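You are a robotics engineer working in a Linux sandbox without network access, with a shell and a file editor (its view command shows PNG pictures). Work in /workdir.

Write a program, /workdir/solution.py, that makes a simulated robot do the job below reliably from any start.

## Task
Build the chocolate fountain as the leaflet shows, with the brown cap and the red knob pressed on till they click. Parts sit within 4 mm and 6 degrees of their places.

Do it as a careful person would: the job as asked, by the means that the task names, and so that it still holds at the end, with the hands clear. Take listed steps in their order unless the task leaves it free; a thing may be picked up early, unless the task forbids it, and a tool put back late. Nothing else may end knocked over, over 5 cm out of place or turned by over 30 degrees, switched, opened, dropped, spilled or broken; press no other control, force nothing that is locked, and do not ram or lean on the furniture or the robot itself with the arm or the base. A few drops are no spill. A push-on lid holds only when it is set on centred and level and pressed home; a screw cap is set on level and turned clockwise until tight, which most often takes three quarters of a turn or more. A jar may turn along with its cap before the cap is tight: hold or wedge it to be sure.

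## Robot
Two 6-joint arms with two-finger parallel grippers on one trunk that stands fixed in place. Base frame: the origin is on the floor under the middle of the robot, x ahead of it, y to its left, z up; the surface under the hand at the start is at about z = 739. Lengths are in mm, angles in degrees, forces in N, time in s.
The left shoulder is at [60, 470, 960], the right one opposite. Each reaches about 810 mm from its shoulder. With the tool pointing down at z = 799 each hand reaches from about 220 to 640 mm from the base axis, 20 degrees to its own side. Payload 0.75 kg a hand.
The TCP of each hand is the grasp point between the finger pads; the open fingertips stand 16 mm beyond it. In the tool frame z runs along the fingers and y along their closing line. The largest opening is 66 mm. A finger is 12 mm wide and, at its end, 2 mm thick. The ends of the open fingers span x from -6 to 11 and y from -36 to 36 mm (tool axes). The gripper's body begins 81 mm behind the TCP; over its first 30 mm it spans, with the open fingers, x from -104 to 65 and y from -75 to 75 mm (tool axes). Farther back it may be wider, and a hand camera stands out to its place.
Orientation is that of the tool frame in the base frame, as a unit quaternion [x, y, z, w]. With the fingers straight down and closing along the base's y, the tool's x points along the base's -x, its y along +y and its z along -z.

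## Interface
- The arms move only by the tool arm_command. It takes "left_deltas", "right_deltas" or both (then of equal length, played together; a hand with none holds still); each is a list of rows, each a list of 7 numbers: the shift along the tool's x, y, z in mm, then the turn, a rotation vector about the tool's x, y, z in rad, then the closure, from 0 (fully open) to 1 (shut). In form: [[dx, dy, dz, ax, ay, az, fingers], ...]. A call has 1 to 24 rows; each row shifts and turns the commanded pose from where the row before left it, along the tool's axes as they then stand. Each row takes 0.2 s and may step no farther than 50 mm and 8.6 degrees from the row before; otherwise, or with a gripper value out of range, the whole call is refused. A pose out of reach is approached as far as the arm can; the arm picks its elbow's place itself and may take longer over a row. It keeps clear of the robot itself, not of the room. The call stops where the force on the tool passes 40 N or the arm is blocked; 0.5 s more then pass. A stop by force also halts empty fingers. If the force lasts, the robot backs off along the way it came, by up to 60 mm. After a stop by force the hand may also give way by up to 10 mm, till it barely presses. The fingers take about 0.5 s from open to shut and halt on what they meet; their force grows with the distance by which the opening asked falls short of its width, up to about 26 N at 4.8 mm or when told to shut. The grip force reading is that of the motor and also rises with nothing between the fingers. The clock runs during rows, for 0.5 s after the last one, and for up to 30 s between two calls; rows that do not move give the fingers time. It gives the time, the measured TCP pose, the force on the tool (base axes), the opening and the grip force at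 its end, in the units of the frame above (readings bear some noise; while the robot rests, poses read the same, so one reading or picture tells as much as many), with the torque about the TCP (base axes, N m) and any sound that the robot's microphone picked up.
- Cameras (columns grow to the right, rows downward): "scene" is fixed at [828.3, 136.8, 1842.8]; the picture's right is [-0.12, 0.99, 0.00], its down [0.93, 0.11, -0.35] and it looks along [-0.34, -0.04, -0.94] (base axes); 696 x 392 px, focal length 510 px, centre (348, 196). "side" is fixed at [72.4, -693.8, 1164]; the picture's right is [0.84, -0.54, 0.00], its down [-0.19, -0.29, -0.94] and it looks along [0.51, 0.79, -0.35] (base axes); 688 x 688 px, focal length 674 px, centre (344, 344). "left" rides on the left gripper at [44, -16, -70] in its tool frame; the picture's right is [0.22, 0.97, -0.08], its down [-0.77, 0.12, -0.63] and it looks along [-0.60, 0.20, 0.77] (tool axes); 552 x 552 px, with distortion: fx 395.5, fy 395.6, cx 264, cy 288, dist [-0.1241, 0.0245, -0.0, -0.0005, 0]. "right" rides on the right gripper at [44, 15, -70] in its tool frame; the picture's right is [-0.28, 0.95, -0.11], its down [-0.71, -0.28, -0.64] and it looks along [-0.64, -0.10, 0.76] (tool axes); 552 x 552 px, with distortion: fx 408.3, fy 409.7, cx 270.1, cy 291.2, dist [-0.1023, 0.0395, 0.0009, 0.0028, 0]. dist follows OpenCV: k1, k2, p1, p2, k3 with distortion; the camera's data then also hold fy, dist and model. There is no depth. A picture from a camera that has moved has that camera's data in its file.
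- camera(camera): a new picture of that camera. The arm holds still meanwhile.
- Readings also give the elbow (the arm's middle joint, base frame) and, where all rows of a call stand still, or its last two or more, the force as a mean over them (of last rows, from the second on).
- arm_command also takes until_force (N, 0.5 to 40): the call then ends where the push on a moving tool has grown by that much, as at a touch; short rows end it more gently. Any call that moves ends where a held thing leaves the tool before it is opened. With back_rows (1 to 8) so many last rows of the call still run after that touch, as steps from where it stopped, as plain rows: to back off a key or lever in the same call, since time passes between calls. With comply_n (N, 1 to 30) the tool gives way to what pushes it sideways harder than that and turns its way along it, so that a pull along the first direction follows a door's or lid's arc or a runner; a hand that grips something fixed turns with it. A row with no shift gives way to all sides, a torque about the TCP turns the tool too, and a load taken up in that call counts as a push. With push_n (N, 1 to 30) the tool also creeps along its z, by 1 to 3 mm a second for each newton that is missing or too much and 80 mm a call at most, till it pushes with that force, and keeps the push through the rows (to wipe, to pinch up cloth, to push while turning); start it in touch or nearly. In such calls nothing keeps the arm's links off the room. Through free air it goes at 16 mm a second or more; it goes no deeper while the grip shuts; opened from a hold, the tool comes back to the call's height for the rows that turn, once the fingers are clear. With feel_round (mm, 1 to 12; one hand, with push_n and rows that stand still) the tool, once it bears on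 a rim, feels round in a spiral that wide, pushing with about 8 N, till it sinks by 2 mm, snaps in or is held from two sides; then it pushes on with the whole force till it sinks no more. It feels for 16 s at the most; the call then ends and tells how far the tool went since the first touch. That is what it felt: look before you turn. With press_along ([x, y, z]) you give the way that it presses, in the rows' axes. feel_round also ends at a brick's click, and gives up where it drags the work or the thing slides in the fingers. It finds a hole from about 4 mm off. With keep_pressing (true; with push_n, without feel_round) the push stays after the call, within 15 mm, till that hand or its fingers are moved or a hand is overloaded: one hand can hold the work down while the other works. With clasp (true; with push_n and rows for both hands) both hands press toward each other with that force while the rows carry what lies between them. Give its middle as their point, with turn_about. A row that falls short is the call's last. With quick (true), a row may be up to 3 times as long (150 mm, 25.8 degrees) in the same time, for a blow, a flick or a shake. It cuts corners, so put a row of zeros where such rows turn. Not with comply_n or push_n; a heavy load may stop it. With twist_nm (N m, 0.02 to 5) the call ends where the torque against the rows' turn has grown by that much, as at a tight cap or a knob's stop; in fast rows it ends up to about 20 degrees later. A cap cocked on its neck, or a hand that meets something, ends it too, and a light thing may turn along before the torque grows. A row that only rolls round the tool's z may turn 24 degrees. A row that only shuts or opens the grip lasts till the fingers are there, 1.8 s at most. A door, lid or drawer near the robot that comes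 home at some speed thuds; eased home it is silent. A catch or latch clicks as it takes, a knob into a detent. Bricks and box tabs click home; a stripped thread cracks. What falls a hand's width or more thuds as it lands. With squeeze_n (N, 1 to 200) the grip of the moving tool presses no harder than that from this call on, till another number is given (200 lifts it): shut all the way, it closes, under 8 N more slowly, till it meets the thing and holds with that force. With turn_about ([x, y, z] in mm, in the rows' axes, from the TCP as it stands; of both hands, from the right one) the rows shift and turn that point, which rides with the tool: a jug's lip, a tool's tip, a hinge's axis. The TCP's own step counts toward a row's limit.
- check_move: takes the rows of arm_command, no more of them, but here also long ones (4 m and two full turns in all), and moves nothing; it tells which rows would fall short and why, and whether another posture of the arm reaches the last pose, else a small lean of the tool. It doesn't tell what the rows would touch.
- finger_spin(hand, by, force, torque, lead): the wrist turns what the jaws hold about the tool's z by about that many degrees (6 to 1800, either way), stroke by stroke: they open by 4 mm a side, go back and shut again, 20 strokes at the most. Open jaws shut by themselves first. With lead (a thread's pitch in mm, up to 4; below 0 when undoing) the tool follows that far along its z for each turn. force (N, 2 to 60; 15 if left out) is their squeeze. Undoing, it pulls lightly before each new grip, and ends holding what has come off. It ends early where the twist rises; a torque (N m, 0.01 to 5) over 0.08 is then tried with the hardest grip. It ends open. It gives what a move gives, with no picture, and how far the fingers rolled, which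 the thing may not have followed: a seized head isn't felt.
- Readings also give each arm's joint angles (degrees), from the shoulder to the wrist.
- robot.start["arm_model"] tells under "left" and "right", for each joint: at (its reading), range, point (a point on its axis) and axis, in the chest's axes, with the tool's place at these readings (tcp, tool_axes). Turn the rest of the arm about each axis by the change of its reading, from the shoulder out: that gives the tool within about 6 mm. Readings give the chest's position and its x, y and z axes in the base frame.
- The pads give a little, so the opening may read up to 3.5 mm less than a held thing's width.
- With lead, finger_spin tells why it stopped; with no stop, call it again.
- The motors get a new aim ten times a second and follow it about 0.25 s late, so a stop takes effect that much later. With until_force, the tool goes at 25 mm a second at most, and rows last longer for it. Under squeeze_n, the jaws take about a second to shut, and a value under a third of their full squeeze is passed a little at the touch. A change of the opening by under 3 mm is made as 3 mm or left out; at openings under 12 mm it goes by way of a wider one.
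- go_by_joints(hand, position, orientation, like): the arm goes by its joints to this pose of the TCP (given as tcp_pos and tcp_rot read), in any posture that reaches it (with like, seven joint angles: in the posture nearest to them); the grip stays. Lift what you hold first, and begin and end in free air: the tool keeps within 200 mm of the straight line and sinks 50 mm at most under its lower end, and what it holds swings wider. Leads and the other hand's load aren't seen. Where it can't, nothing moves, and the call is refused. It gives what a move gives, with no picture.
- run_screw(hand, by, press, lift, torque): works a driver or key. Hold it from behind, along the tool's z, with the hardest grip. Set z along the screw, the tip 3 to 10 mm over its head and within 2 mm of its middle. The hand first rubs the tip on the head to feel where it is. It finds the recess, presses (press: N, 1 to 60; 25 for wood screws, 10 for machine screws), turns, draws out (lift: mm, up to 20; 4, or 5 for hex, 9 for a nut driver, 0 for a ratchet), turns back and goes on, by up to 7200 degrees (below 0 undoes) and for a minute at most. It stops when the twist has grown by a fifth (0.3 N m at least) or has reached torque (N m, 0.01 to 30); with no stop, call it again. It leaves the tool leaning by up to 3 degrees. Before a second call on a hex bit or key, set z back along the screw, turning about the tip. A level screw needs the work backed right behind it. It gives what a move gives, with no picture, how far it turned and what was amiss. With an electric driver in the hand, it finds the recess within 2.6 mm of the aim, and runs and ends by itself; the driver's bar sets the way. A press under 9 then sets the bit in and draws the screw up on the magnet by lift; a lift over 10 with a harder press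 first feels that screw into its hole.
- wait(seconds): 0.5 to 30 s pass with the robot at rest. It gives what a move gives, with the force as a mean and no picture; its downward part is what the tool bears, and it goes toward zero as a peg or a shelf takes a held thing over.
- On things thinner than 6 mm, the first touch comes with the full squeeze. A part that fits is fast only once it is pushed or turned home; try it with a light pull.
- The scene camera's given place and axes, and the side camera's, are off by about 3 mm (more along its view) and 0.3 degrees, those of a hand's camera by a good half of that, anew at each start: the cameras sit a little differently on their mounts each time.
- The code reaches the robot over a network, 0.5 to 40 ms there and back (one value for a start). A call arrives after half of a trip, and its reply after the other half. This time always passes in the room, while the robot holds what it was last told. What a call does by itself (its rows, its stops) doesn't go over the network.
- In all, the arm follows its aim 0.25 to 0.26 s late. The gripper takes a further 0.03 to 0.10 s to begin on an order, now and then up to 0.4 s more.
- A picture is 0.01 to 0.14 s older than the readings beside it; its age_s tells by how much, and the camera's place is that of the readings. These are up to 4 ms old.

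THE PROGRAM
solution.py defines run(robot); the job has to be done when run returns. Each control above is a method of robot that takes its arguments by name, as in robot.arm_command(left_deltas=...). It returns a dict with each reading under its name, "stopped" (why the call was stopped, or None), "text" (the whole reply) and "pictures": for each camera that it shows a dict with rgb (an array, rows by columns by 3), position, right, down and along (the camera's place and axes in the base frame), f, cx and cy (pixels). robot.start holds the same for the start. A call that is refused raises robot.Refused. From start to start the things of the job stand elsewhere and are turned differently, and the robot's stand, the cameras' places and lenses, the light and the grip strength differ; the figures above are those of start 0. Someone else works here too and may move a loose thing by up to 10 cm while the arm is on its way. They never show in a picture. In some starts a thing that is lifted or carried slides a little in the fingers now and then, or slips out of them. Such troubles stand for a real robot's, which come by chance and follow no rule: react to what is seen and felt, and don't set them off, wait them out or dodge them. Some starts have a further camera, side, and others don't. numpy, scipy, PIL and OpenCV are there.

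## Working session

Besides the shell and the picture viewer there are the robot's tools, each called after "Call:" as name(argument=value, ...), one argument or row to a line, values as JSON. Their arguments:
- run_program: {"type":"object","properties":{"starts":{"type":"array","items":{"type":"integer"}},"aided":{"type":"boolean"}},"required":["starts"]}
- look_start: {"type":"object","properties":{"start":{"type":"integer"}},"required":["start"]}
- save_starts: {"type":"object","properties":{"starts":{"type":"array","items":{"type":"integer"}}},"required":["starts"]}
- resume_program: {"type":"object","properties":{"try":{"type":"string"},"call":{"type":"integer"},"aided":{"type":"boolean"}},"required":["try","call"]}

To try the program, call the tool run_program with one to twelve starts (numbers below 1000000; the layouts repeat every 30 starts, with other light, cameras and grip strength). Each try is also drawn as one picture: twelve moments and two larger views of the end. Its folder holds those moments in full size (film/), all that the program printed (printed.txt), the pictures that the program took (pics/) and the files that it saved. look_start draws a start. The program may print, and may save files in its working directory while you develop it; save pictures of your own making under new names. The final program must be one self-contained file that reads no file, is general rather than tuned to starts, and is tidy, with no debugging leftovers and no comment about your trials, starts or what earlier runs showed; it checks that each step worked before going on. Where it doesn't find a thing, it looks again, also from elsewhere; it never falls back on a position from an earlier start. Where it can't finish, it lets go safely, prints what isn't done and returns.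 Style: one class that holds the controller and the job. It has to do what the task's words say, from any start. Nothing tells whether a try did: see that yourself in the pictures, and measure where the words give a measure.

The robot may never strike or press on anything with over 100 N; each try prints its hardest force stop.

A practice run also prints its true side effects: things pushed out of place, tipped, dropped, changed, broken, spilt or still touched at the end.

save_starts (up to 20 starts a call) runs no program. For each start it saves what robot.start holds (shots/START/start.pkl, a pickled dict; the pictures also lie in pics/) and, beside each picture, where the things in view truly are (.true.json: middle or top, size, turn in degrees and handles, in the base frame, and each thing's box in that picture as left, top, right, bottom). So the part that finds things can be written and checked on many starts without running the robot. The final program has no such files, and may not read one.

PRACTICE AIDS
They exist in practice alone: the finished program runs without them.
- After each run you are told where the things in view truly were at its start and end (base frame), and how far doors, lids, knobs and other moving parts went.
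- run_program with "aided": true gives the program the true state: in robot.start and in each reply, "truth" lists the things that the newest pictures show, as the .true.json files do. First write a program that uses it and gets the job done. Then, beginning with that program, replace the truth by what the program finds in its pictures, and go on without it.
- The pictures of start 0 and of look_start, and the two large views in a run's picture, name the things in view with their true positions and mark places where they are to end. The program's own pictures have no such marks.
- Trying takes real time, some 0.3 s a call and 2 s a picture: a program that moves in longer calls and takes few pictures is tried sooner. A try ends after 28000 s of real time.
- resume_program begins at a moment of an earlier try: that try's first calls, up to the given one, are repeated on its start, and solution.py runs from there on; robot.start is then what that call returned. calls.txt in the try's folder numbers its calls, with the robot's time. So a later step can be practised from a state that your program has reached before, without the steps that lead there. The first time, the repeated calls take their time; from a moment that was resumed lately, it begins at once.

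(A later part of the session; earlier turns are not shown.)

```bash
cd /workdir; cat src/d_plan.py; cat dev/wrap.py
```

```text
    # ------------------------------------------------------- reach and clearance

    @staticmethod
    def invert(hand, poses, roll):
        """Joint angles for poses of the tool, the forearm's roll nearest to the given one."""
        x, y, z = np.moveaxis(poses[..., :3, 3] - WRIST_TO_TCP * poses[..., :3, Z] - SHOULDER[hand], -1, 0)
        bend = np.arccos(np.clip((x * x + y * y + z * z - UPPER_ARM ** 2 - FOREARM ** 2)
                                 / (2 * UPPER_ARM * FOREARM), -1, 1))
        lean = np.arctan2(np.hypot(x, y), z) - np.arctan2(FOREARM * np.sin(bend), UPPER_ARM + FOREARM * np.cos(bend))
        waist, lean, bend = np.arctan2(y, x) / DEG, lean / DEG, bend / DEG
        rest = turn(Y, -lean - bend) @ turn(Z, -waist) @ poses
        roll = roll + (np.arctan2(rest[..., Y, Z], rest[..., X, Z]) / DEG - roll + 90) % 180 - 90
        rest = turn(Z, -roll) @ rest
        pitch = np.arctan2(rest[..., X, Z], rest[..., Z, Z]) / DEG
        spin = np.arctan2(rest[..., Y, X], rest[..., Y, Y]) / DEG
        return np.stack([waist, lean - ELBOW_OFFSET, bend + ELBOW_OFFSET, roll, pitch, spin], -1)

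    def solve(self, hand, poses, roll=0.0):
        """Joint readings that put the tool at the true poses."""
        return self.invert(hand, inv(self.foot_error(hand)) @ poses, roll) - self.state[JOINTS[hand]] / DEG

    @staticmethod
    def strain(q):
        """Cost of postures near the joints' limits or a straight wrist; infinite beyond the limits."""
        room = np.minimum(q - JOINT_LOW, JOINT_HIGH - q) / (10, 8, 30, 60, 10, 15)
        cost = np.clip(1 - room, 0, 1) ** 2 @ (1, 1, 3, 1, 1, 1) + 6 * np.clip(1 - np.abs(q[..., 4]) / 22, 0, 1) ** 2
        return np.where((room > 0).all(-1), cost + (q[..., 3] / 130) ** 2 + (q[..., 5] / 300) ** 2, np.inf)

    @staticmethod
    def piece_distance(piece, points):
        if piece.profile is None:
            return (points @ piece.planes[:, :3].T + piece.planes[:, 3]).max(-1)
        if piece.field is None:
            section = piece.profile if piece.profile[-1, 0] else np.vstack([piece.profile, piece.profile[0] * (0, 1)])
            image = np.ones((560, 300), np.uint8)
            cv2.fillPoly(image, [np.rint(2 * section + (0, 100)).astype(np.int32)], 0)
            piece.field = cv2.distanceTransform(image, cv2.DIST_L2, 5) / 2
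        x, y, z = np.moveaxis(points - piece.at, -1, 0)
        rows, columns = np.clip(2 * z + 100.5, 0, 559), np.minimum(2 * np.sqrt(x * x + y * y) + 0.5, 299)
        return piece.field[rows.astype(int), columns.astype(int)]

    def distance(self, thing, points):
        """Distance from a thing of points in its own frame; right up to 45 mm."""
        return self.scale * np.min([self.piece_distance(piece, points / self.scale)
                                    for piece in thing.pieces if piece.solid], axis=0)

    @staticmethod
    def skin(piece, spacing):
        """Points spread over a piece's surface."""
        if not hasattr(piece, "skin"):
            if piece.profile is None:
                shares = np.array([(a, b, 30 - a - b) for a in range(31) for b in range(31 - a)]) / 30
                corners, points = piece.faces.reshape(-1, 3), (shares @ piece.faces).reshape(-1, 3)
                points = np.vstack([np.linspace(*np.swapaxes(piece.edges, 0, 1), 30).reshape(-1, 3), points])
            else:
                section = np.linspace(piece.profile[:-1], piece.profile[1:], 12).reshape(-1, 2)
                points = np.swapaxes(moved(turn(Z, np.arange(0, 360, 6)), np.insert(section, 1, 0, 1)), 0, 1)
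                corners, points = np.empty((0, 3)), points.reshape(-1, 3) + piece.at
            kept = np.unique(np.rint(points / spacing), axis=0, return_index=True)[1]
            piece.skin = np.vstack([np.unique(corners, axis=0), points[kept]])
        return piece.skin

    def held(self, hand):
        return next((thing for thing in self.things if thing.carrier == hand), None)

    def arm_pieces(self, hand, frames, gap):
        """The arm from its elbow on, as (piece, poses); the fingers come first."""
        tool = frames[-1]
        pieces = [(piece, tool @ finger) for piece in FINGER for finger in self.finger_poses(gap)]
        return pieces + [(piece, tool) for piece in PALM] + [
            (CAMERA_BODY, tool @ self.mounts[hand]), (FOREARM_BODY, frames[3])]

    def clearance(self, hand, q, gap, skip=None, close=False, other=None):
        """Least distance, up to 40, of the arm and its load from all else, for rows q of joint angles.

        With close, the fingertips are at work and may come nearer. The other arm counts in the
        postures given as other, by default in its present one.
        """
        frames = self.true_chain(hand, q)
        bodies = [(self.skin(piece, 5 if i < 2 else 14), poses)
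                  for i, (piece, poses) in enumerate(self.arm_pieces(hand, frames, gap))]
        load = self.held(hand)
        if load and load is not skip:
            bodies += [(self.skin(piece, 8) * self.scale, frames[-1] @ load.local) for piece in load.pieces]
        solids = [(ROBOT_SHELF, np.eye(4))]
        solids += [(piece, self.pose(thing) @ np.diag([self.scale] * 3 + [1])) for thing in self.things
                   if thing is not skip and thing is not load for piece in thing.pieces if piece.solid]
        for posture in [self.joints(OTHER[hand])] if other is None else other:
            solids += self.arm_pieces(OTHER[hand], self.true_chain(OTHER[hand], posture), FULL_GAP)
        least = np.full(len(q), 40.0)
        middles = [(points.min(0) + points.max(0)) / 2 for points, _ in bodies]
        radii = np.array([norm(points - middle, axis=1).max() for (points, _), middle in zip(bodies, middles)])
        middles = np.array([moved(poses, middle[None])[:, 0] for (_, poses), middle in zip(bodies, middles)])
        for i, (points, poses) in enumerate(bodies):
            above = (poses[:, Z, :3] @ points.T).min(1) + poses[:, Z, 3] - self.table
            least = np.minimum(least, np.where(close & (i < 2) & (above > 0), 40, above))
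        for piece, pose in solids:
            inverse = inv(pose)
            local = moved(inverse, middles.reshape(-1, 3)).reshape(middles.shape)
            gaps = norm(local - np.clip(local, *piece.extent), axis=-1) - radii[:, None]
            for i in np.flatnonzero((gaps < least).any(1)):
                (points, poses), near = bodies[i], (gaps[i] < least) & (least > 0)
                if near.any():
                    apart = self.piece_distance(piece, moved(inverse @ poses[near], points)).min(1)
                    least[near] = np.minimum(least[near], apart * (2.5 if close and i < 2 else 1))
        return least

    def overhead(self, hand, x, y, tilt):
        """Joints for the tool high over the table, y counting to the hand's own side."""
        heading = np.arctan2(y * SIDE[hand] - SHOULDER[hand][Y], x - SHOULDER[hand][X]) / DEG / 2
        return self.solve(hand, shift(x, y * SIDE[hand], SURVEY_HEIGHT) @ turn(Z, heading) @ turn(Y, 180 - tilt))

    def route(self, hand, goal, gap):
        """Joint angles, closely spaced, on a free way to the goal, and the distance gone at each."""
        start, ways = self.joints(hand), []
        detours = product(((0.5,), (0,), (1,), (0, 1), (0.25, 0.75), (0, 0.5, 1)), (0, 35, 80, 150, 240), (0, 60, 150))
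        for shares, up, back in [((), 0, 0), *detours]:
            stops = [start + share * (goal - start) for share in shares]
            stops = [self.solve(hand, shift(-back * np.cos(q[0] * DEG), -back * np.sin(q[0] * DEG), up)
                                @ self.true_chain(hand, q)[-1], q[3]) for q in stops]
            stops = np.array([start, *np.clip(np.reshape(stops, (-1, 6)), JOINT_LOW, JOINT_HIGH), goal])
            lengths = norm(np.diff(stops, axis=0) * (9, 9, 7, 3.5, 4, 3), axis=1) + 1e-3
            ways.append((np.r_[0, np.cumsum(lengths)], stops))
        best = (-np.inf,)
        for gone, stops in sorted(ways, key=lambda way: way[0][-1]):
            along = np.linspace(0, gone[-1], int(gone[-1] / 14) + 3)
            path = np.transpose([np.interp(along, gone, angles) for angles in stops.T])
            room = self.clearance(hand, path, gap)
            wanted = np.minimum(28, np.minimum(room[0] + 0.15 * along, room[-1] + 0.15 * along[::-1]))
            best = max(best, (((room + 1) / np.maximum(wanted, 1)).min(), path, along), key=lambda way: way[0])
            if best[0] >= 1:
                break
        if best[0] < 0.4:
            raise Stuck(f"no free way for the {hand} hand")
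        return best[1:]

    def grips(self, part):
        """Poses of the tool in the part's frame to hold it by, and what each costs."""
        entry = STEP_OF[part.kind]
        to_pad = shift(-3.5, 0, -entry.pad)
        if part.kind == "basin":
            tilts, sides = np.array(list(product(range(-40, 41, 10), (-1, 1)))).T
            rims = shift(0, sides * BASIN_RIM[0] * self.scale, entry.grip * self.scale) @ turn(X, -sides * BASIN_RIM[1])
            return rims @ turn(Y, 180 - tilts) @ to_pad, (tilts / 30) ** 2
        tilts = np.arange(-60, 96, 7.5)
        grips = turn(Y, 180 - tilts) @ to_pad
        floor = 17.5 if "tier" in part.kind else 0
        lowest = moved(grips, FINGER_SILHOUETTE[1:3])[..., Z].min(1)
        heights = np.maximum(entry.grip * self.scale, floor * self.scale + 1.5 - lowest)
        return shift(z=heights) @ grips, ((tilts - 15) / 45) ** 2

    def stances(self, hand, part, grips, pose, rise, drop, gap):
        """For each grip, the cheapest way to have the part at the pose or up to `drop` over it.

        The hand must be able to move it up from there to `rise`, and to back off with open fingers.
        """
        headings = np.arange(-180, 180, 10 if len(grips) > 1 else 5)
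        heights = [z for z in (0, 3, 6, 10, 15, 20, 28, 35, 50) if z <= drop]
        heights = np.r_[heights, np.linspace(heights[-1], rise, int((rise - heights[-1]) / 30) + 2)[1:]]
        tools = shift(z=heights) @ (pose @ turn(Z, headings) @ grips[:, None]).reshape(-1, 1, 4, 4)
        roll = self.solve(hand, tools[:, :1])[..., 3]

        def costs_at(poses, rolls, wanted):
            q = self.solve(hand, poses, rolls)
            costs = np.where(wanted & (np.abs(q[..., 3] - rolls) < 50), self.strain(q), np.inf)
            costs[np.isinf(costs[:, -1])] = np.inf
            able = np.isfinite(costs)
            room = self.clearance(hand, q[able], gap, part, close=True, other=())
            costs[able] += np.where(room < 3, np.inf, 3 * np.clip(1 - (room - 3) / 15, 0, 1) ** 2)
            return costs

        column = np.maximum.accumulate(costs_at(tools, roll, True)[:, ::-1], axis=1)[:, ::-1]
        column += np.where(heights <= drop, heights / 10, np.inf)
        level, rows = column.argmin(1), np.arange(len(column))
        tools, costs = tools[rows, level], column[rows, level]
        costs += 0.3 * costs_at(tools[:, None] @ shift(z=[-20, -STANDOFF]), roll, np.isfinite(costs)[:, None]).max(1)
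        best = costs.reshape(len(grips), -1).argmin(1) + np.arange(len(grips)) * len(headings)
        return [Record(hand=hand, grip=grip, cost=costs[i], tool=tools[i], roll=roll[i, 0], drop=heights[level[i]],
                       heading=headings[i % len(headings)], rise=rise, gap=gap) for grip, i in zip(grips, best)]

    def take_stances(self, hand, part, grips, pose):
        gap = min(FULL_GAP, STEP_OF[part.kind].width + 26)
        return self.stances(hand, part, grips, pose, 75 if part.kind == "auger" else 35, 0, gap)

    def put_stances(self, hand, part, grips, site):
        gap = min(FULL_GAP, STEP_OF[part.kind].width + 14)
        rise = self.entry(site)[Z] + HOVER + site.lead * self.scale - self.seat(site)[Z]
        return self.stances(hand, part, grips, shift(*self.seat(site)), rise, site.drop, gap)

    def seat(self, site):
        """Where the part's foot is to end."""
        return moved(self.pose(self.thing("base")), np.array([[*site.at, site.seat]]) * self.scale)[0]

    def entry(self, site):
        """Where the part's foot is as it meets its host."""
        mouth = np.array([[*(site.at if site.host == "base" else (0, 0)), site.mouth]])
        return moved(self.pose(self.thing(site.host)), mouth * self.scale)[0] - (0, 0, site.lead * self.scale)

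    def plan(self, part, site):
        """The stance in which to take the part, and the site to which that hand brings it."""
        grips, costs = self.grips(part)
        options = [(cost + take.cost + put.cost, take, site) for hand in HANDS for cost, take, put in
                   zip(costs, self.take_stances(hand, part, grips, self.pose(part)),
                       self.put_stances(hand, part, grips, site))]
        cost, take, site = min(options, key=lambda option: option[0])
        if np.isinf(cost):
            raise Stuck("no hand can bring it to its place")
        return take, site

    def viewpoints(self, hand, targets, across=None, other=None):
        """Joints from which the hand's camera shows the target points, the best first.

        With across, a direction, it prefers to look square to that.
        """
        middle, mount = targets.mean(0), self.mounts[hand]
        heading, tilt, distance = np.array(list(product(range(-120, 121, 15), range(-10, 51, 10),
                                                        (165, 200, 250, 320, 400)))).T
        sight = unit(mount[:3, Z] - 0.22 * mount[:3, Y])
        tools = (shift(*middle) @ turn(Z, heading) @ turn(Y, 180 - tilt)
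                 @ shift(*-(mount[:3, 3] + distance[:, None] * sight).T))
        q = self.solve(hand, tools)
        costs = 0.4 * self.strain(q) + distance / 120 + ((tilt - 15) / 20) ** 2
        if across is not None:
            costs += 2 * (unit((tools[:, :3, :3] @ sight)[:, :2]) @ unit(across[:2])) ** 2
        able = np.flatnonzero(np.isfinite(costs))
        able = able[self.clearance(hand, q[able], FULL_GAP, other=other) > 28]
        able = able[np.argsort(costs[able])[:30]]
        for i in able:
            view = Record(camera=hand, reading=self.reading, pose=tools[i] @ mount)
            costs[i] -= 5 * self.unhidden(moved(inv(view.pose), targets), self.screens(view)).mean()
        return q[able[np.argsort(costs[able])]]
import sys,pickle,os,time,traceback,re
sys.path.insert(0,'/workdir/dev')
import job
from job import *
from off import overlay,NAME
np.set_printoptions(suppress=True,precision=1,linewidth=220)
LOG=None
def log(*a):
    global LOG
    if LOG is None: LOG=open('log.txt','w')
    print(*a,file=LOG,flush=True)
class Proxy:
    def __init__(s,r,n=0): s.r=r; s.n=n; s.start=r.start; s.Refused=r.Refused; s.truth={}; s.note(r.start)
    def note(s,o):
        if o.get('truth'): s.truth=o['truth']
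    def __getattr__(s,name):
        f=getattr(s.r,name)
        def g(**k):
            o=f(**k); s.n+=1; s.note(o)
            if name=='camera': p=o['pictures'][k['camera']]; s.pic=(k['camera'],dict(p,rgb=cv2.imencode('.png',np.asarray(p['rgb'],np.uint8))[1]))
            if name=='arm_command':
                h='left' if 'left_deltas' in k else 'right'; rows=k[h+'_deltas']
                ex=[l for l in o['text'].split('\n') if l.strip() and not re.match(r'(t|left_.*|right_.*|chest .*|.* joints allow.*):',l)]
                if s.n<3: log(o['text'])
                log('   #%d t%.0f %s %dr'%(s.n,o['t'],h[0],len(rows)),np.array(o[h+'_tcp_pos']),'F',np.array(o[h+'_force']),'gap',o[h+'_finger_gap'],o[h+'_grip_force'],{a:b for a,b in k.items() if 'deltas' not in a} or '',o['stopped'] or '',' '.join(ex)[:200])
            return o
        return g
class Logged(FountainJob):
    def study(s,view,things):
        M=super().study(view,things)
        if s.parts and not getattr(s,'mute',0):
            n=s.robot.n
            log('   #%d look %s:'%(n,view.camera[0]),'; '.join('%s %s'%(t.kind,'-' if m is None else '%s%.2f sh%.2f sp%.0f su%.0f %s %s'%('' if m.good else 'BAD ',m.score,m.share,m.spread,m.surprise,m.twist[:3],np.degrees(m.twist[3:5]))) for t,m in zip(things,M)))
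            os.makedirs('ov',exist_ok=True); cv2.imwrite('ov/%03d.jpg'%n,overlay(s,view,1.5,things,False),[1,90])
            s.dump('ov/%03d.pkl'%n,light=True)
        return M
    def dump(s,f,light=False):
        d=dict(s.__dict__); d.pop('robot'); d['reading']={k:v for k,v in s.reading.items() if k!='pictures'}; d['truth']=s.robot.truth
        if light: d['pic']=s.robot.pic
        class P(pickle.Pickler):
            def persistent_id(_,o):
                if type(o) is list:
                    for k,v in SHAPES.items():
                        if o is v: return k
        P(open(f,'wb')).dump(d)
    def restore(s,f):
        class U(pickle.Unpickler):
            def persistent_load(_,k): return SHAPES[k]
        s.__dict__.update(U(open(f,'rb')).load())
    def tell(s,part):
        T=s.robot.truth or []
        B=[t for t in T if t['name']=='fountain base']
        if B: s.robot.base=B[0]
        if not T: return
        b=s.robot.base; F=shift(*b['centre'][:2],b['foot_top_z'][0])@turn(Z,b['yaw']); at=np.r_[STEP_OF[part.kind].at,0]*s.scale
        P=s.pose(part); h=part.height*s.scale/2; est=(P@shift(z=h))[:3,3]-moved(s.pose(s.thing('base')),at[None])[0]-(0,0,h)
        C=[(np.array(t['centre'])-moved(F,at[None])[0]-(0,0,h),t) for t in T if NAME.get(t['name'],t['name'])==part.kind]
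        if C:
            d,t=min(C,key=lambda c:norm(c[0]-est))
            log('  TRUE',part.kind,d/s.scale,'tilt',t['tilt'],'yaw',round((t['yaw']-b['yaw'])%36),'est',est/s.scale,'tilt %.1f'%np.degrees(np.arccos(min(1,P[2,2]))))
def traced(name,ck=False,tell=False):
    f=getattr(FountainJob,name,None)
    if f is None: return
    def show(a):
        if isinstance(a,Record): return a.kind if hasattr(a,'kind') else ' '.join('%s=%s'%(k,show(v)) for k,v in vars(a).items() if np.ndim(v)==0)+(' tilt=%.0f'%np.degrees(np.arctan2(a.grip[0,2],-a.grip[2,2])) if hasattr(a,'grip') else '')
        if isinstance(a,np.ndarray): return str(a[:3,3]) if a.shape==(4,4) else str(a) if a.size<8 else '..'
        if isinstance(a,(tuple,list)): return '('+', '.join(map(show,a[:5]))+')'
        return '%.2f'%a if isinstance(a,float) else str(a)
    def g(s,*a,**k):
        if name!='aim': log(('' if ck else '  ')+name.upper(),'@%d'%s.robot.n,*map(show,a),*['%s=%s'%(x,show(y)) for x,y in k.items()])
        if ck: os.makedirs('ck',exist_ok=True); s.dump('ck/%d.pkl'%s.robot.n)
        if name=='likeliest': s.mute=1
        try: r=f(s,*a,**k); s.mute=0
        except Stuck as e: log('  STUCK in',name,e); raise
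        if name=='aim': log('    aim',r[0][:2],np.degrees(r[1]),'over entry %.1f seat %.1f'%(r[3]-s.entry(a[1])[2],r[3]-s.seat(a[1])[2]))
        elif r is not None: log('  ->',name,show(r))
        if name=='likeliest':
            for i,v in enumerate(a[2][::-1]): cv2.imwrite('ov/%03d.jpg'%(s.robot.n-i),overlay(s,v,1.5,[a[0]],False),[1,90])
        if tell: s.tell(a[0])
        return r
    setattr(Logged,name,g)
for n in 'take put press'.split(): traced(n,True,True)
for n in 'plan install'.split(): traced(n,True)
for n in 'travel reach sink watch aim seated locate jiggle likeliest'.split(): traced(n)
traced('release',tell=True)
def go(robot,body=None,ck=None):
    j=Logged(Proxy(robot,int(os.path.basename(ck)[:-4]) if ck else 0))
    if ck: j.restore(ck); j.reading=robot.start if 'left_tcp_pos' in robot.start else j.reading
    try: body(j) if body else j.run()
    except Exception as e: log(repr(e) if isinstance(e,Stuck) else traceback.format_exc()); print(traceback.format_exc().split("\n")[-2])
    log('END calls',j.robot.n,'t',j.reading['t']); j.dump('end.pkl')
```

```bash
cd /workdir; cat dev/lg.py; cat dev/mk.sh; ls runs/019_start2 runs/019_start2/ck; python3 dev/lg.py 019:2 | cut -c1-260 | head -120
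```

```text
import sys,re
"""compact log: lg.py run [from call] [to call]"""
import glob
f=glob.glob('/workdir/runs/*%s/log.txt'%sys.argv[1].replace(':','_start'))[0]
a=int(sys.argv[2]) if len(sys.argv)>2 else 42; b=int(sys.argv[3]) if len(sys.argv)>3 else 1e9
n=0; out=''; F=''
for l in open(f):
    m=re.search(r'[#@](\d+)',l)
    if m: n=int(m.group(1))
    if n<a or n>b: continue
    l=re.sub(r' +',' ',l.strip()).replace('[ ','[').replace(' ]',']')
    m=re.match(r'aim \[(.*?)\] \[(.*?)\] over entry (\S+) seat (\S+)',l)
    if m: out+=' (%s|%s%s)'%(m.group(3),m.group(1).replace(' ',','),F); F=''; continue
    m=re.match(r'#\d+ t\d+ \w \d+r \[.*?\] F \[(.*?)\] gap (\S+) (\S+)(.*)',l)
    if m:
        fz=float(m.group(1).split()[2]); F=' F%.0f'%fz if fz>4 else ''
        if m.group(4).strip(): out+=' <#%d gap %s %s %s>'%(n,m.group(2),m.group(3),m.group(4).strip()[:110])
        continue
    if re.match(r'-> (reach|watch|sink) True|REACH|TRAVEL|WATCH|SINK|PLAN|-> plan|TRUE hub|LIKELIEST|RELEASE',l): continue
    if l.startswith('JIGGLE'): out+=' J'; continue
    if l.startswith('->'): out+=' '+l; continue
    if ' look ' in l:
        l=re.sub(r'base [-\d][^;]*(; |$)','',l); l=re.sub(r' sh\S+','',l).replace(' look ',' ')
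        l=re.sub(r' sp[012] su[0-4] \[-?0\.[0-3]? -?0\.[0-3]? -?0\.[0-3]?\] \[-?0\.[0-4]? -?0\.[0-4]?\]','',l)
        if '-v' not in sys.argv: l=re.sub(r' sp\d+ su[0-9] \[.*?\] \[.*?\]','',l); out+=' '+l; continue
    out+='\n'+l
print(out)
#!/bin/bash
cd /workdir; cat src/[a-z]_*.py > dev/job.py
runs/019_start2:
calls.txt
ck
end.pkl
film
film.png
log.txt
ov
pics
printed.txt
solution.py

runs/019_start2/ck:
103.pkl
141.pkl
156.pkl
42.pkl
55.pkl
92.pkl

TAKE @42 basin hand=left cost=0.05 roll=17.91 drop=0.00 heading=-20 rise=35 gap=29 tilt=0 #45 l: basin 0.82 #47 l: basin 0.81 #53 l: basin 0.83 #55 l: basin 0.83
TRUE basin [-104.2 234.5 27.1] tilt 1 yaw 19 est [-106.5 233.6 27.3] tilt 1.3
PUT @55 basin basin #57 l: basin 0.86 #59 r: basin 0.88 #60 l: basin 0.85 (26.3|-1.1,-2.8) (25.3|-0.4,0.) (19.8|-0.9,1.4) (15.8|-0.1,0.8) (11.0|1.,0.3) #65 r: basin 0.79 #66 l: basin 0.79 (10.9|1.1,0.4) (9.1|0.6,-0.) (6.2|1.,-0.8) #69 r: basin 0.81 #70 l: basi
TRUE basin [0.5 -0. 62.4] tilt 0 yaw 7 est [0.8 -0.5 62.] tilt 0.1 #91 r: basin 0.87 #92 l: basin 0.84
TRUE basin [0.5 -0. 62.4] tilt 0 yaw 7 est [0.8 -0.3 61.7] tilt 0.1
TAKE @92 seal hand=left cost=1.08 roll=-31.48 drop=0.00 heading=-120 rise=35 gap=66.00 tilt=30 #95 l: seal 0.84 #97 l: seal 0.80 #101 l: seal 0.75 #103 l: seal 0.76
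TRUE seal [-234.3 452.4 34.4] tilt 1 yaw 3 est [-240.1 448.1 32.5] tilt 0.9
PUT @103 seal seal #106 l: seal 0.72 #108 r: seal 0.78 sp1 su27 [1.9 1.8 1.1] [0.6 -0.] #109 l: seal 0.70 (29.4|2.5,-3.2) (25.1|-0.7,0.5) (20.0|-1.5,-1.) (17.8|-2.3,1.) (13.0|-0.9,0.7) #114 r: seal 0.70 #115 l: seal 0.70 (13.1|-0.8,0.7) (7.9|0.7,-1.2) (4.3|0.4
TRUE seal [-0.5 -1. 84.8] tilt 4 yaw 9 est [-0.3 0.3 66.4] tilt 1.8 #140 r: seal 0.52 sp4 su11 [2.2 -1.1 6.4] [1.2 -4.2] #141 l: seal BAD 0.35
TRUE seal [-0.5 -1. 84.8] tilt 4 yaw 9 est [1.5 1.6 72.8] tilt 6.0
TAKE @141 tube hand=left cost=0.24 roll=-46.79 drop=0.00 heading=-50 rise=35 gap=61.80 tilt=38 #144 l: tube 0.78 #147 l: tube 0.77 #153 l: tube 0.83 #156 l: tube 0.83
TRUE tube [62.9 259.8 36.2] tilt 0 yaw 10 est [59.7 261.8 35.7] tilt 0.7
PUT @156 tube tube #159 l: tube 0.86 #161 r: tube 0.45 sp1 su12 [1.4 -1.7 0.1] [-0.3 -0.3] #162 l: tube 0.81 (35.7|-0.3,-0.5) (30.4|-0.2,-0.5) (24.8|-0.6,1.1) (16.5|0.8,-0.3) (14.2|1.2,-0.3) (10.3|0.3,0.2) #168 r: tube 0.48 #169 l: tube 0.71 #171 r: tube 0.73 
STUCK in put it is blocked
Stuck('it is blocked')
END calls 286 t 383.8
```

```bash
cd /workdir; python3 dev/lg.py 019:2 55 141; echo; python3 dev/lg.py 019:5 55 190
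```

```text
 #55 l: basin 0.83
TRUE basin [-104.2 234.5 27.1] tilt 1 yaw 19 est [-106.5 233.6 27.3] tilt 1.3
PUT @55 basin basin #57 l: basin 0.86 #59 r: basin 0.88 #60 l: basin 0.85 (26.3|-1.1,-2.8) (25.3|-0.4,0.) (19.8|-0.9,1.4) (15.8|-0.1,0.8) (11.0|1.,0.3) #65 r: basin 0.79 #66 l: basin 0.79 (10.9|1.1,0.4) (9.1|0.6,-0.) (6.2|1.,-0.8) #69 r: basin 0.81 #70 l: basin 0.80 (6.0|0.9,-0.7) (0.8|0.9,0.) (1.0|0.6,1.2) (-3.2|0.4,-1.4) (-6.1|0.7,-1.1) #75 r: basin 0.85 #76 l: basin 0.82 (-5.6|0.6,-0.5) (-12.0|0.5,0.8) (-13.4|-1.1,0.9) J (-18.8|0.2,0.1) (-21.6|-0.2,1.6) (-26.1|-0.1,0.1) (-26.0|-0.9,1.2 F5) J (-25.6|-0.8,1.5 F5) -> sink False -> likeliest 0.82 -> release True
TRUE basin [0.5 -0. 62.4] tilt 0 yaw 7 est [0.8 -0.5 62.] tilt 0.1 #91 r: basin 0.87 #92 l: basin 0.84
TRUE basin [0.5 -0. 62.4] tilt 0 yaw 7 est [0.8 -0.3 61.7] tilt 0.1
TAKE @92 seal hand=left cost=1.08 roll=-31.48 drop=0.00 heading=-120 rise=35 gap=66.00 tilt=30 #95 l: seal 0.84 #97 l: seal 0.80 #101 l: seal 0.75 #103 l: seal 0.76
TRUE seal [-234.3 452.4 34.4] tilt 1 yaw 3 est [-240.1 448.1 32.5] tilt 0.9
PUT @103 seal seal #106 l: seal 0.72 #108 r: seal 0.78 sp1 su27 [1.9 1.8 1.1] [0.6 -0.] #109 l: seal 0.70 (29.4|2.5,-3.2) (25.1|-0.7,0.5) (20.0|-1.5,-1.) (17.8|-2.3,1.) (13.0|-0.9,0.7) #114 r: seal 0.70 #115 l: seal 0.70 (13.1|-0.8,0.7) (7.9|0.7,-1.2) (4.3|0.4,-0.9) #118 r: seal 0.67 #119 l: seal 0.69 (4.3|0.5,-0.9) (2.4|0.9,-0.6) (-0.5|0.4,-0.2) (-3.0|0.3,0.2) (-2.6|-0.5,1.3) (-2.9|-1.2,2.2) J (-5.0|-0.1,0.5) (-5.0|-0.1,0.5) J (-6.6|-0.4,0.6) #130 r: seal 0.77 #131 l: seal 0.59 (-4.9|-0.6,1.1) (-9.8|-1.,0.9) (-14.1|-1.5,1.4 F8) <#134 gap 44.1 0.1 stopped in row 2 (left hand): the held thing left the tool; the commanded pose is now the measured one stopped> (-22.1|0.4,-0.4) -> likeliest 0.39 -> release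 True
TRUE seal [-0.5 -1. 84.8] tilt 4 yaw 9 est [-0.3 0.3 66.4] tilt 1.8 #140 r: seal 0.52 sp4 su11 [2.2 -1.1 6.4] [1.2 -4.2] #141 l: seal BAD 0.35
TRUE seal [-0.5 -1. 84.8] tilt 4 yaw 9 est [1.5 1.6 72.8] tilt 6.0
TAKE @141 tube hand=left cost=0.24 roll=-46.79 drop=0.00 heading=-50 rise=35 gap=61.80 tilt=38

 #56 l: basin 0.78 #58 r: basin 0.86 #59 l: basin 0.75 (25.5|-0.3,-4.4) (20.0|-0.7,0.3) (19.6|-2.2,3.2) (12.1|0.7,-1.3) #63 r: basin 0.85 #64 l: basin 0.69 (11.9|0.7,-1.2) (8.1|0.8,-1.4) (6.9|0.5,-0.6) #67 r: basin 0.86 #68 l: basin 0.69 (6.9|0.5,-0.6) (4.7|0.3,-0.1) (3.3|0.1,1.2) (-1.1|-0.1,0.9) (-2.0|-0.7,0.9) (-4.1|-0.1,0.3) (-6.8|-0.5,0.2) #75 r: basin 0.81 #76 l: basin 0.71 (-7.5|-0.4,0.) (-12.7|-1.,0.3) (-17.7|0.,0.9) (-25.6|0.7,-0.6) (-27.1|0.8,-0.3) (-27.1|0.4,0.1) J (-27.3|-0.4,1. F5) J (-27.4|-0.5,1.1 F5) -> sink False -> likeliest 0.82 -> release True
TRUE basin [0.9 -0.9 62.3] tilt 0 yaw 32 est [0.8 -1.1 61.7] tilt 0.0 #91 r: basin 0.85 #92 l: basin 0.73
TRUE basin [0.9 -0.9 62.3] tilt 0 yaw 32 est [0.6 -0.9 61.6] tilt 0.0
TAKE @92 seal hand=left cost=0.28 roll=-27.82 drop=0.00 heading=-110 rise=35 gap=66.00 tilt=15 #95 l: seal 0.86 #97 l: seal 0.80 #101 l: seal 0.69 sp7 su10 [-1.2 -2. -1.8] [-1.4 1.6] #103 l: seal 0.71
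TRUE seal [-110.7 373.3 34.4] tilt 1 yaw 22 est [-110.8 370.6 29.8] tilt 2.8
PUT @103 seal seal #106 l: seal 0.65 #108 r: seal BAD 0.35 #109 l: seal 0.66 (27.9|-1.3,-2.4) (23.3|-0.8,-0.1) (20.5|-0.6,1.6) (12.9|0.7,-0.2) #113 r: seal BAD 0.23 #114 l: seal 0.54 (13.0|0.8,-0.1) (12.1|-0.2,1.1) (7.1|-0.8,-1.2) (7.2|-1.2,-0.7) (7.1|-0.9,1.) (1.7|0.4,-0.2) #120 r: seal BAD 0.35 sp1 su17 [1.2 1.1 0.9] [0.2 0.] #121 l: seal 0.63 (1.7|0.4,-0.2) (0.4|0.2,-0.4) (-2.6|0.5,0.) (-6.1|1.2,-0.3) #125 r: seal BAD 0.37 sp1 su11 [1. 2. 0.5] [4.4 -1.3] #126 l: seal 0.45 (-5.7|0.8,0.2) (-7.2|-0.8,1.8) J (-7.4|-0.9,1.8 F7) (-8.2|-1.2,1.8 F6) J (-8.4|-1.2,1.8 F8) -> sink False -> likeliest 0.81 -> release False
TRUE seal [-1.1 1.1 84.7] tilt 9 yaw 7 est [-1.3 0.4 83.3] tilt 9.6 #143 l: seal 0.76 (-5.0|0.4,-0.1) (-5.0|0.8,-0.3) J (-5.7|0.5,-0.4 F7) J (-8.3|0.4,-0.) (-8.5|0.4,-0.2 F6) -> sink False <#150 gap 45.2 7.7 left hand out of reach, approached as far as the arm can: row 2 (row 2: joint 2 at its end (1 is at the should> -> likeliest 0.85 -> release False
TRUE seal [-0.1 0.1 84.7] tilt 3 yaw 7 est [-0.2 0.7 83.1] tilt 3.7 #160 l: seal 0.85 (-5.3|0.2,-0.1) (-3.7|-0.1,-0.2) J (-3.9|-0.6,0.5) J (-8.9|5.,-7.2) <#166 gap 44.4 0.0 stopped in row 7 (left hand): the held thing left the tool; the commanded pose is now the measured one stopped> (-21.1|6.4,-6.7) -> likeliest 0.38 -> release False
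TRUE seal [-0.1 0.1 83.7] tilt 6 yaw 7 est [1. 0.9 68.8] tilt 9.0 #172 l: seal BAD 0.39 (-19.7|-0.8,-0.2) (-20.7|3.3,-5.3 F5) -> likeliest 0.19 -> release True
TRUE seal [-0.1 0.1 83.7] tilt 6 yaw 7 est [-3.4 3.5 63.2] tilt 1.4 #180 r: seal BAD 0.32 #181 l: seal BAD 0.25
TRUE seal [-0.1 0.1 83.7] tilt 6 yaw 7 est [-3.4 3.5 63.2] tilt 1.4
TAKE @181 tube hand=left cost=0.00 roll=-1.33 drop=0.00 heading=-30 rise=35 gap=61.80 tilt=23 #184 l: tube 0.67 #187 l: tube 0.71
```

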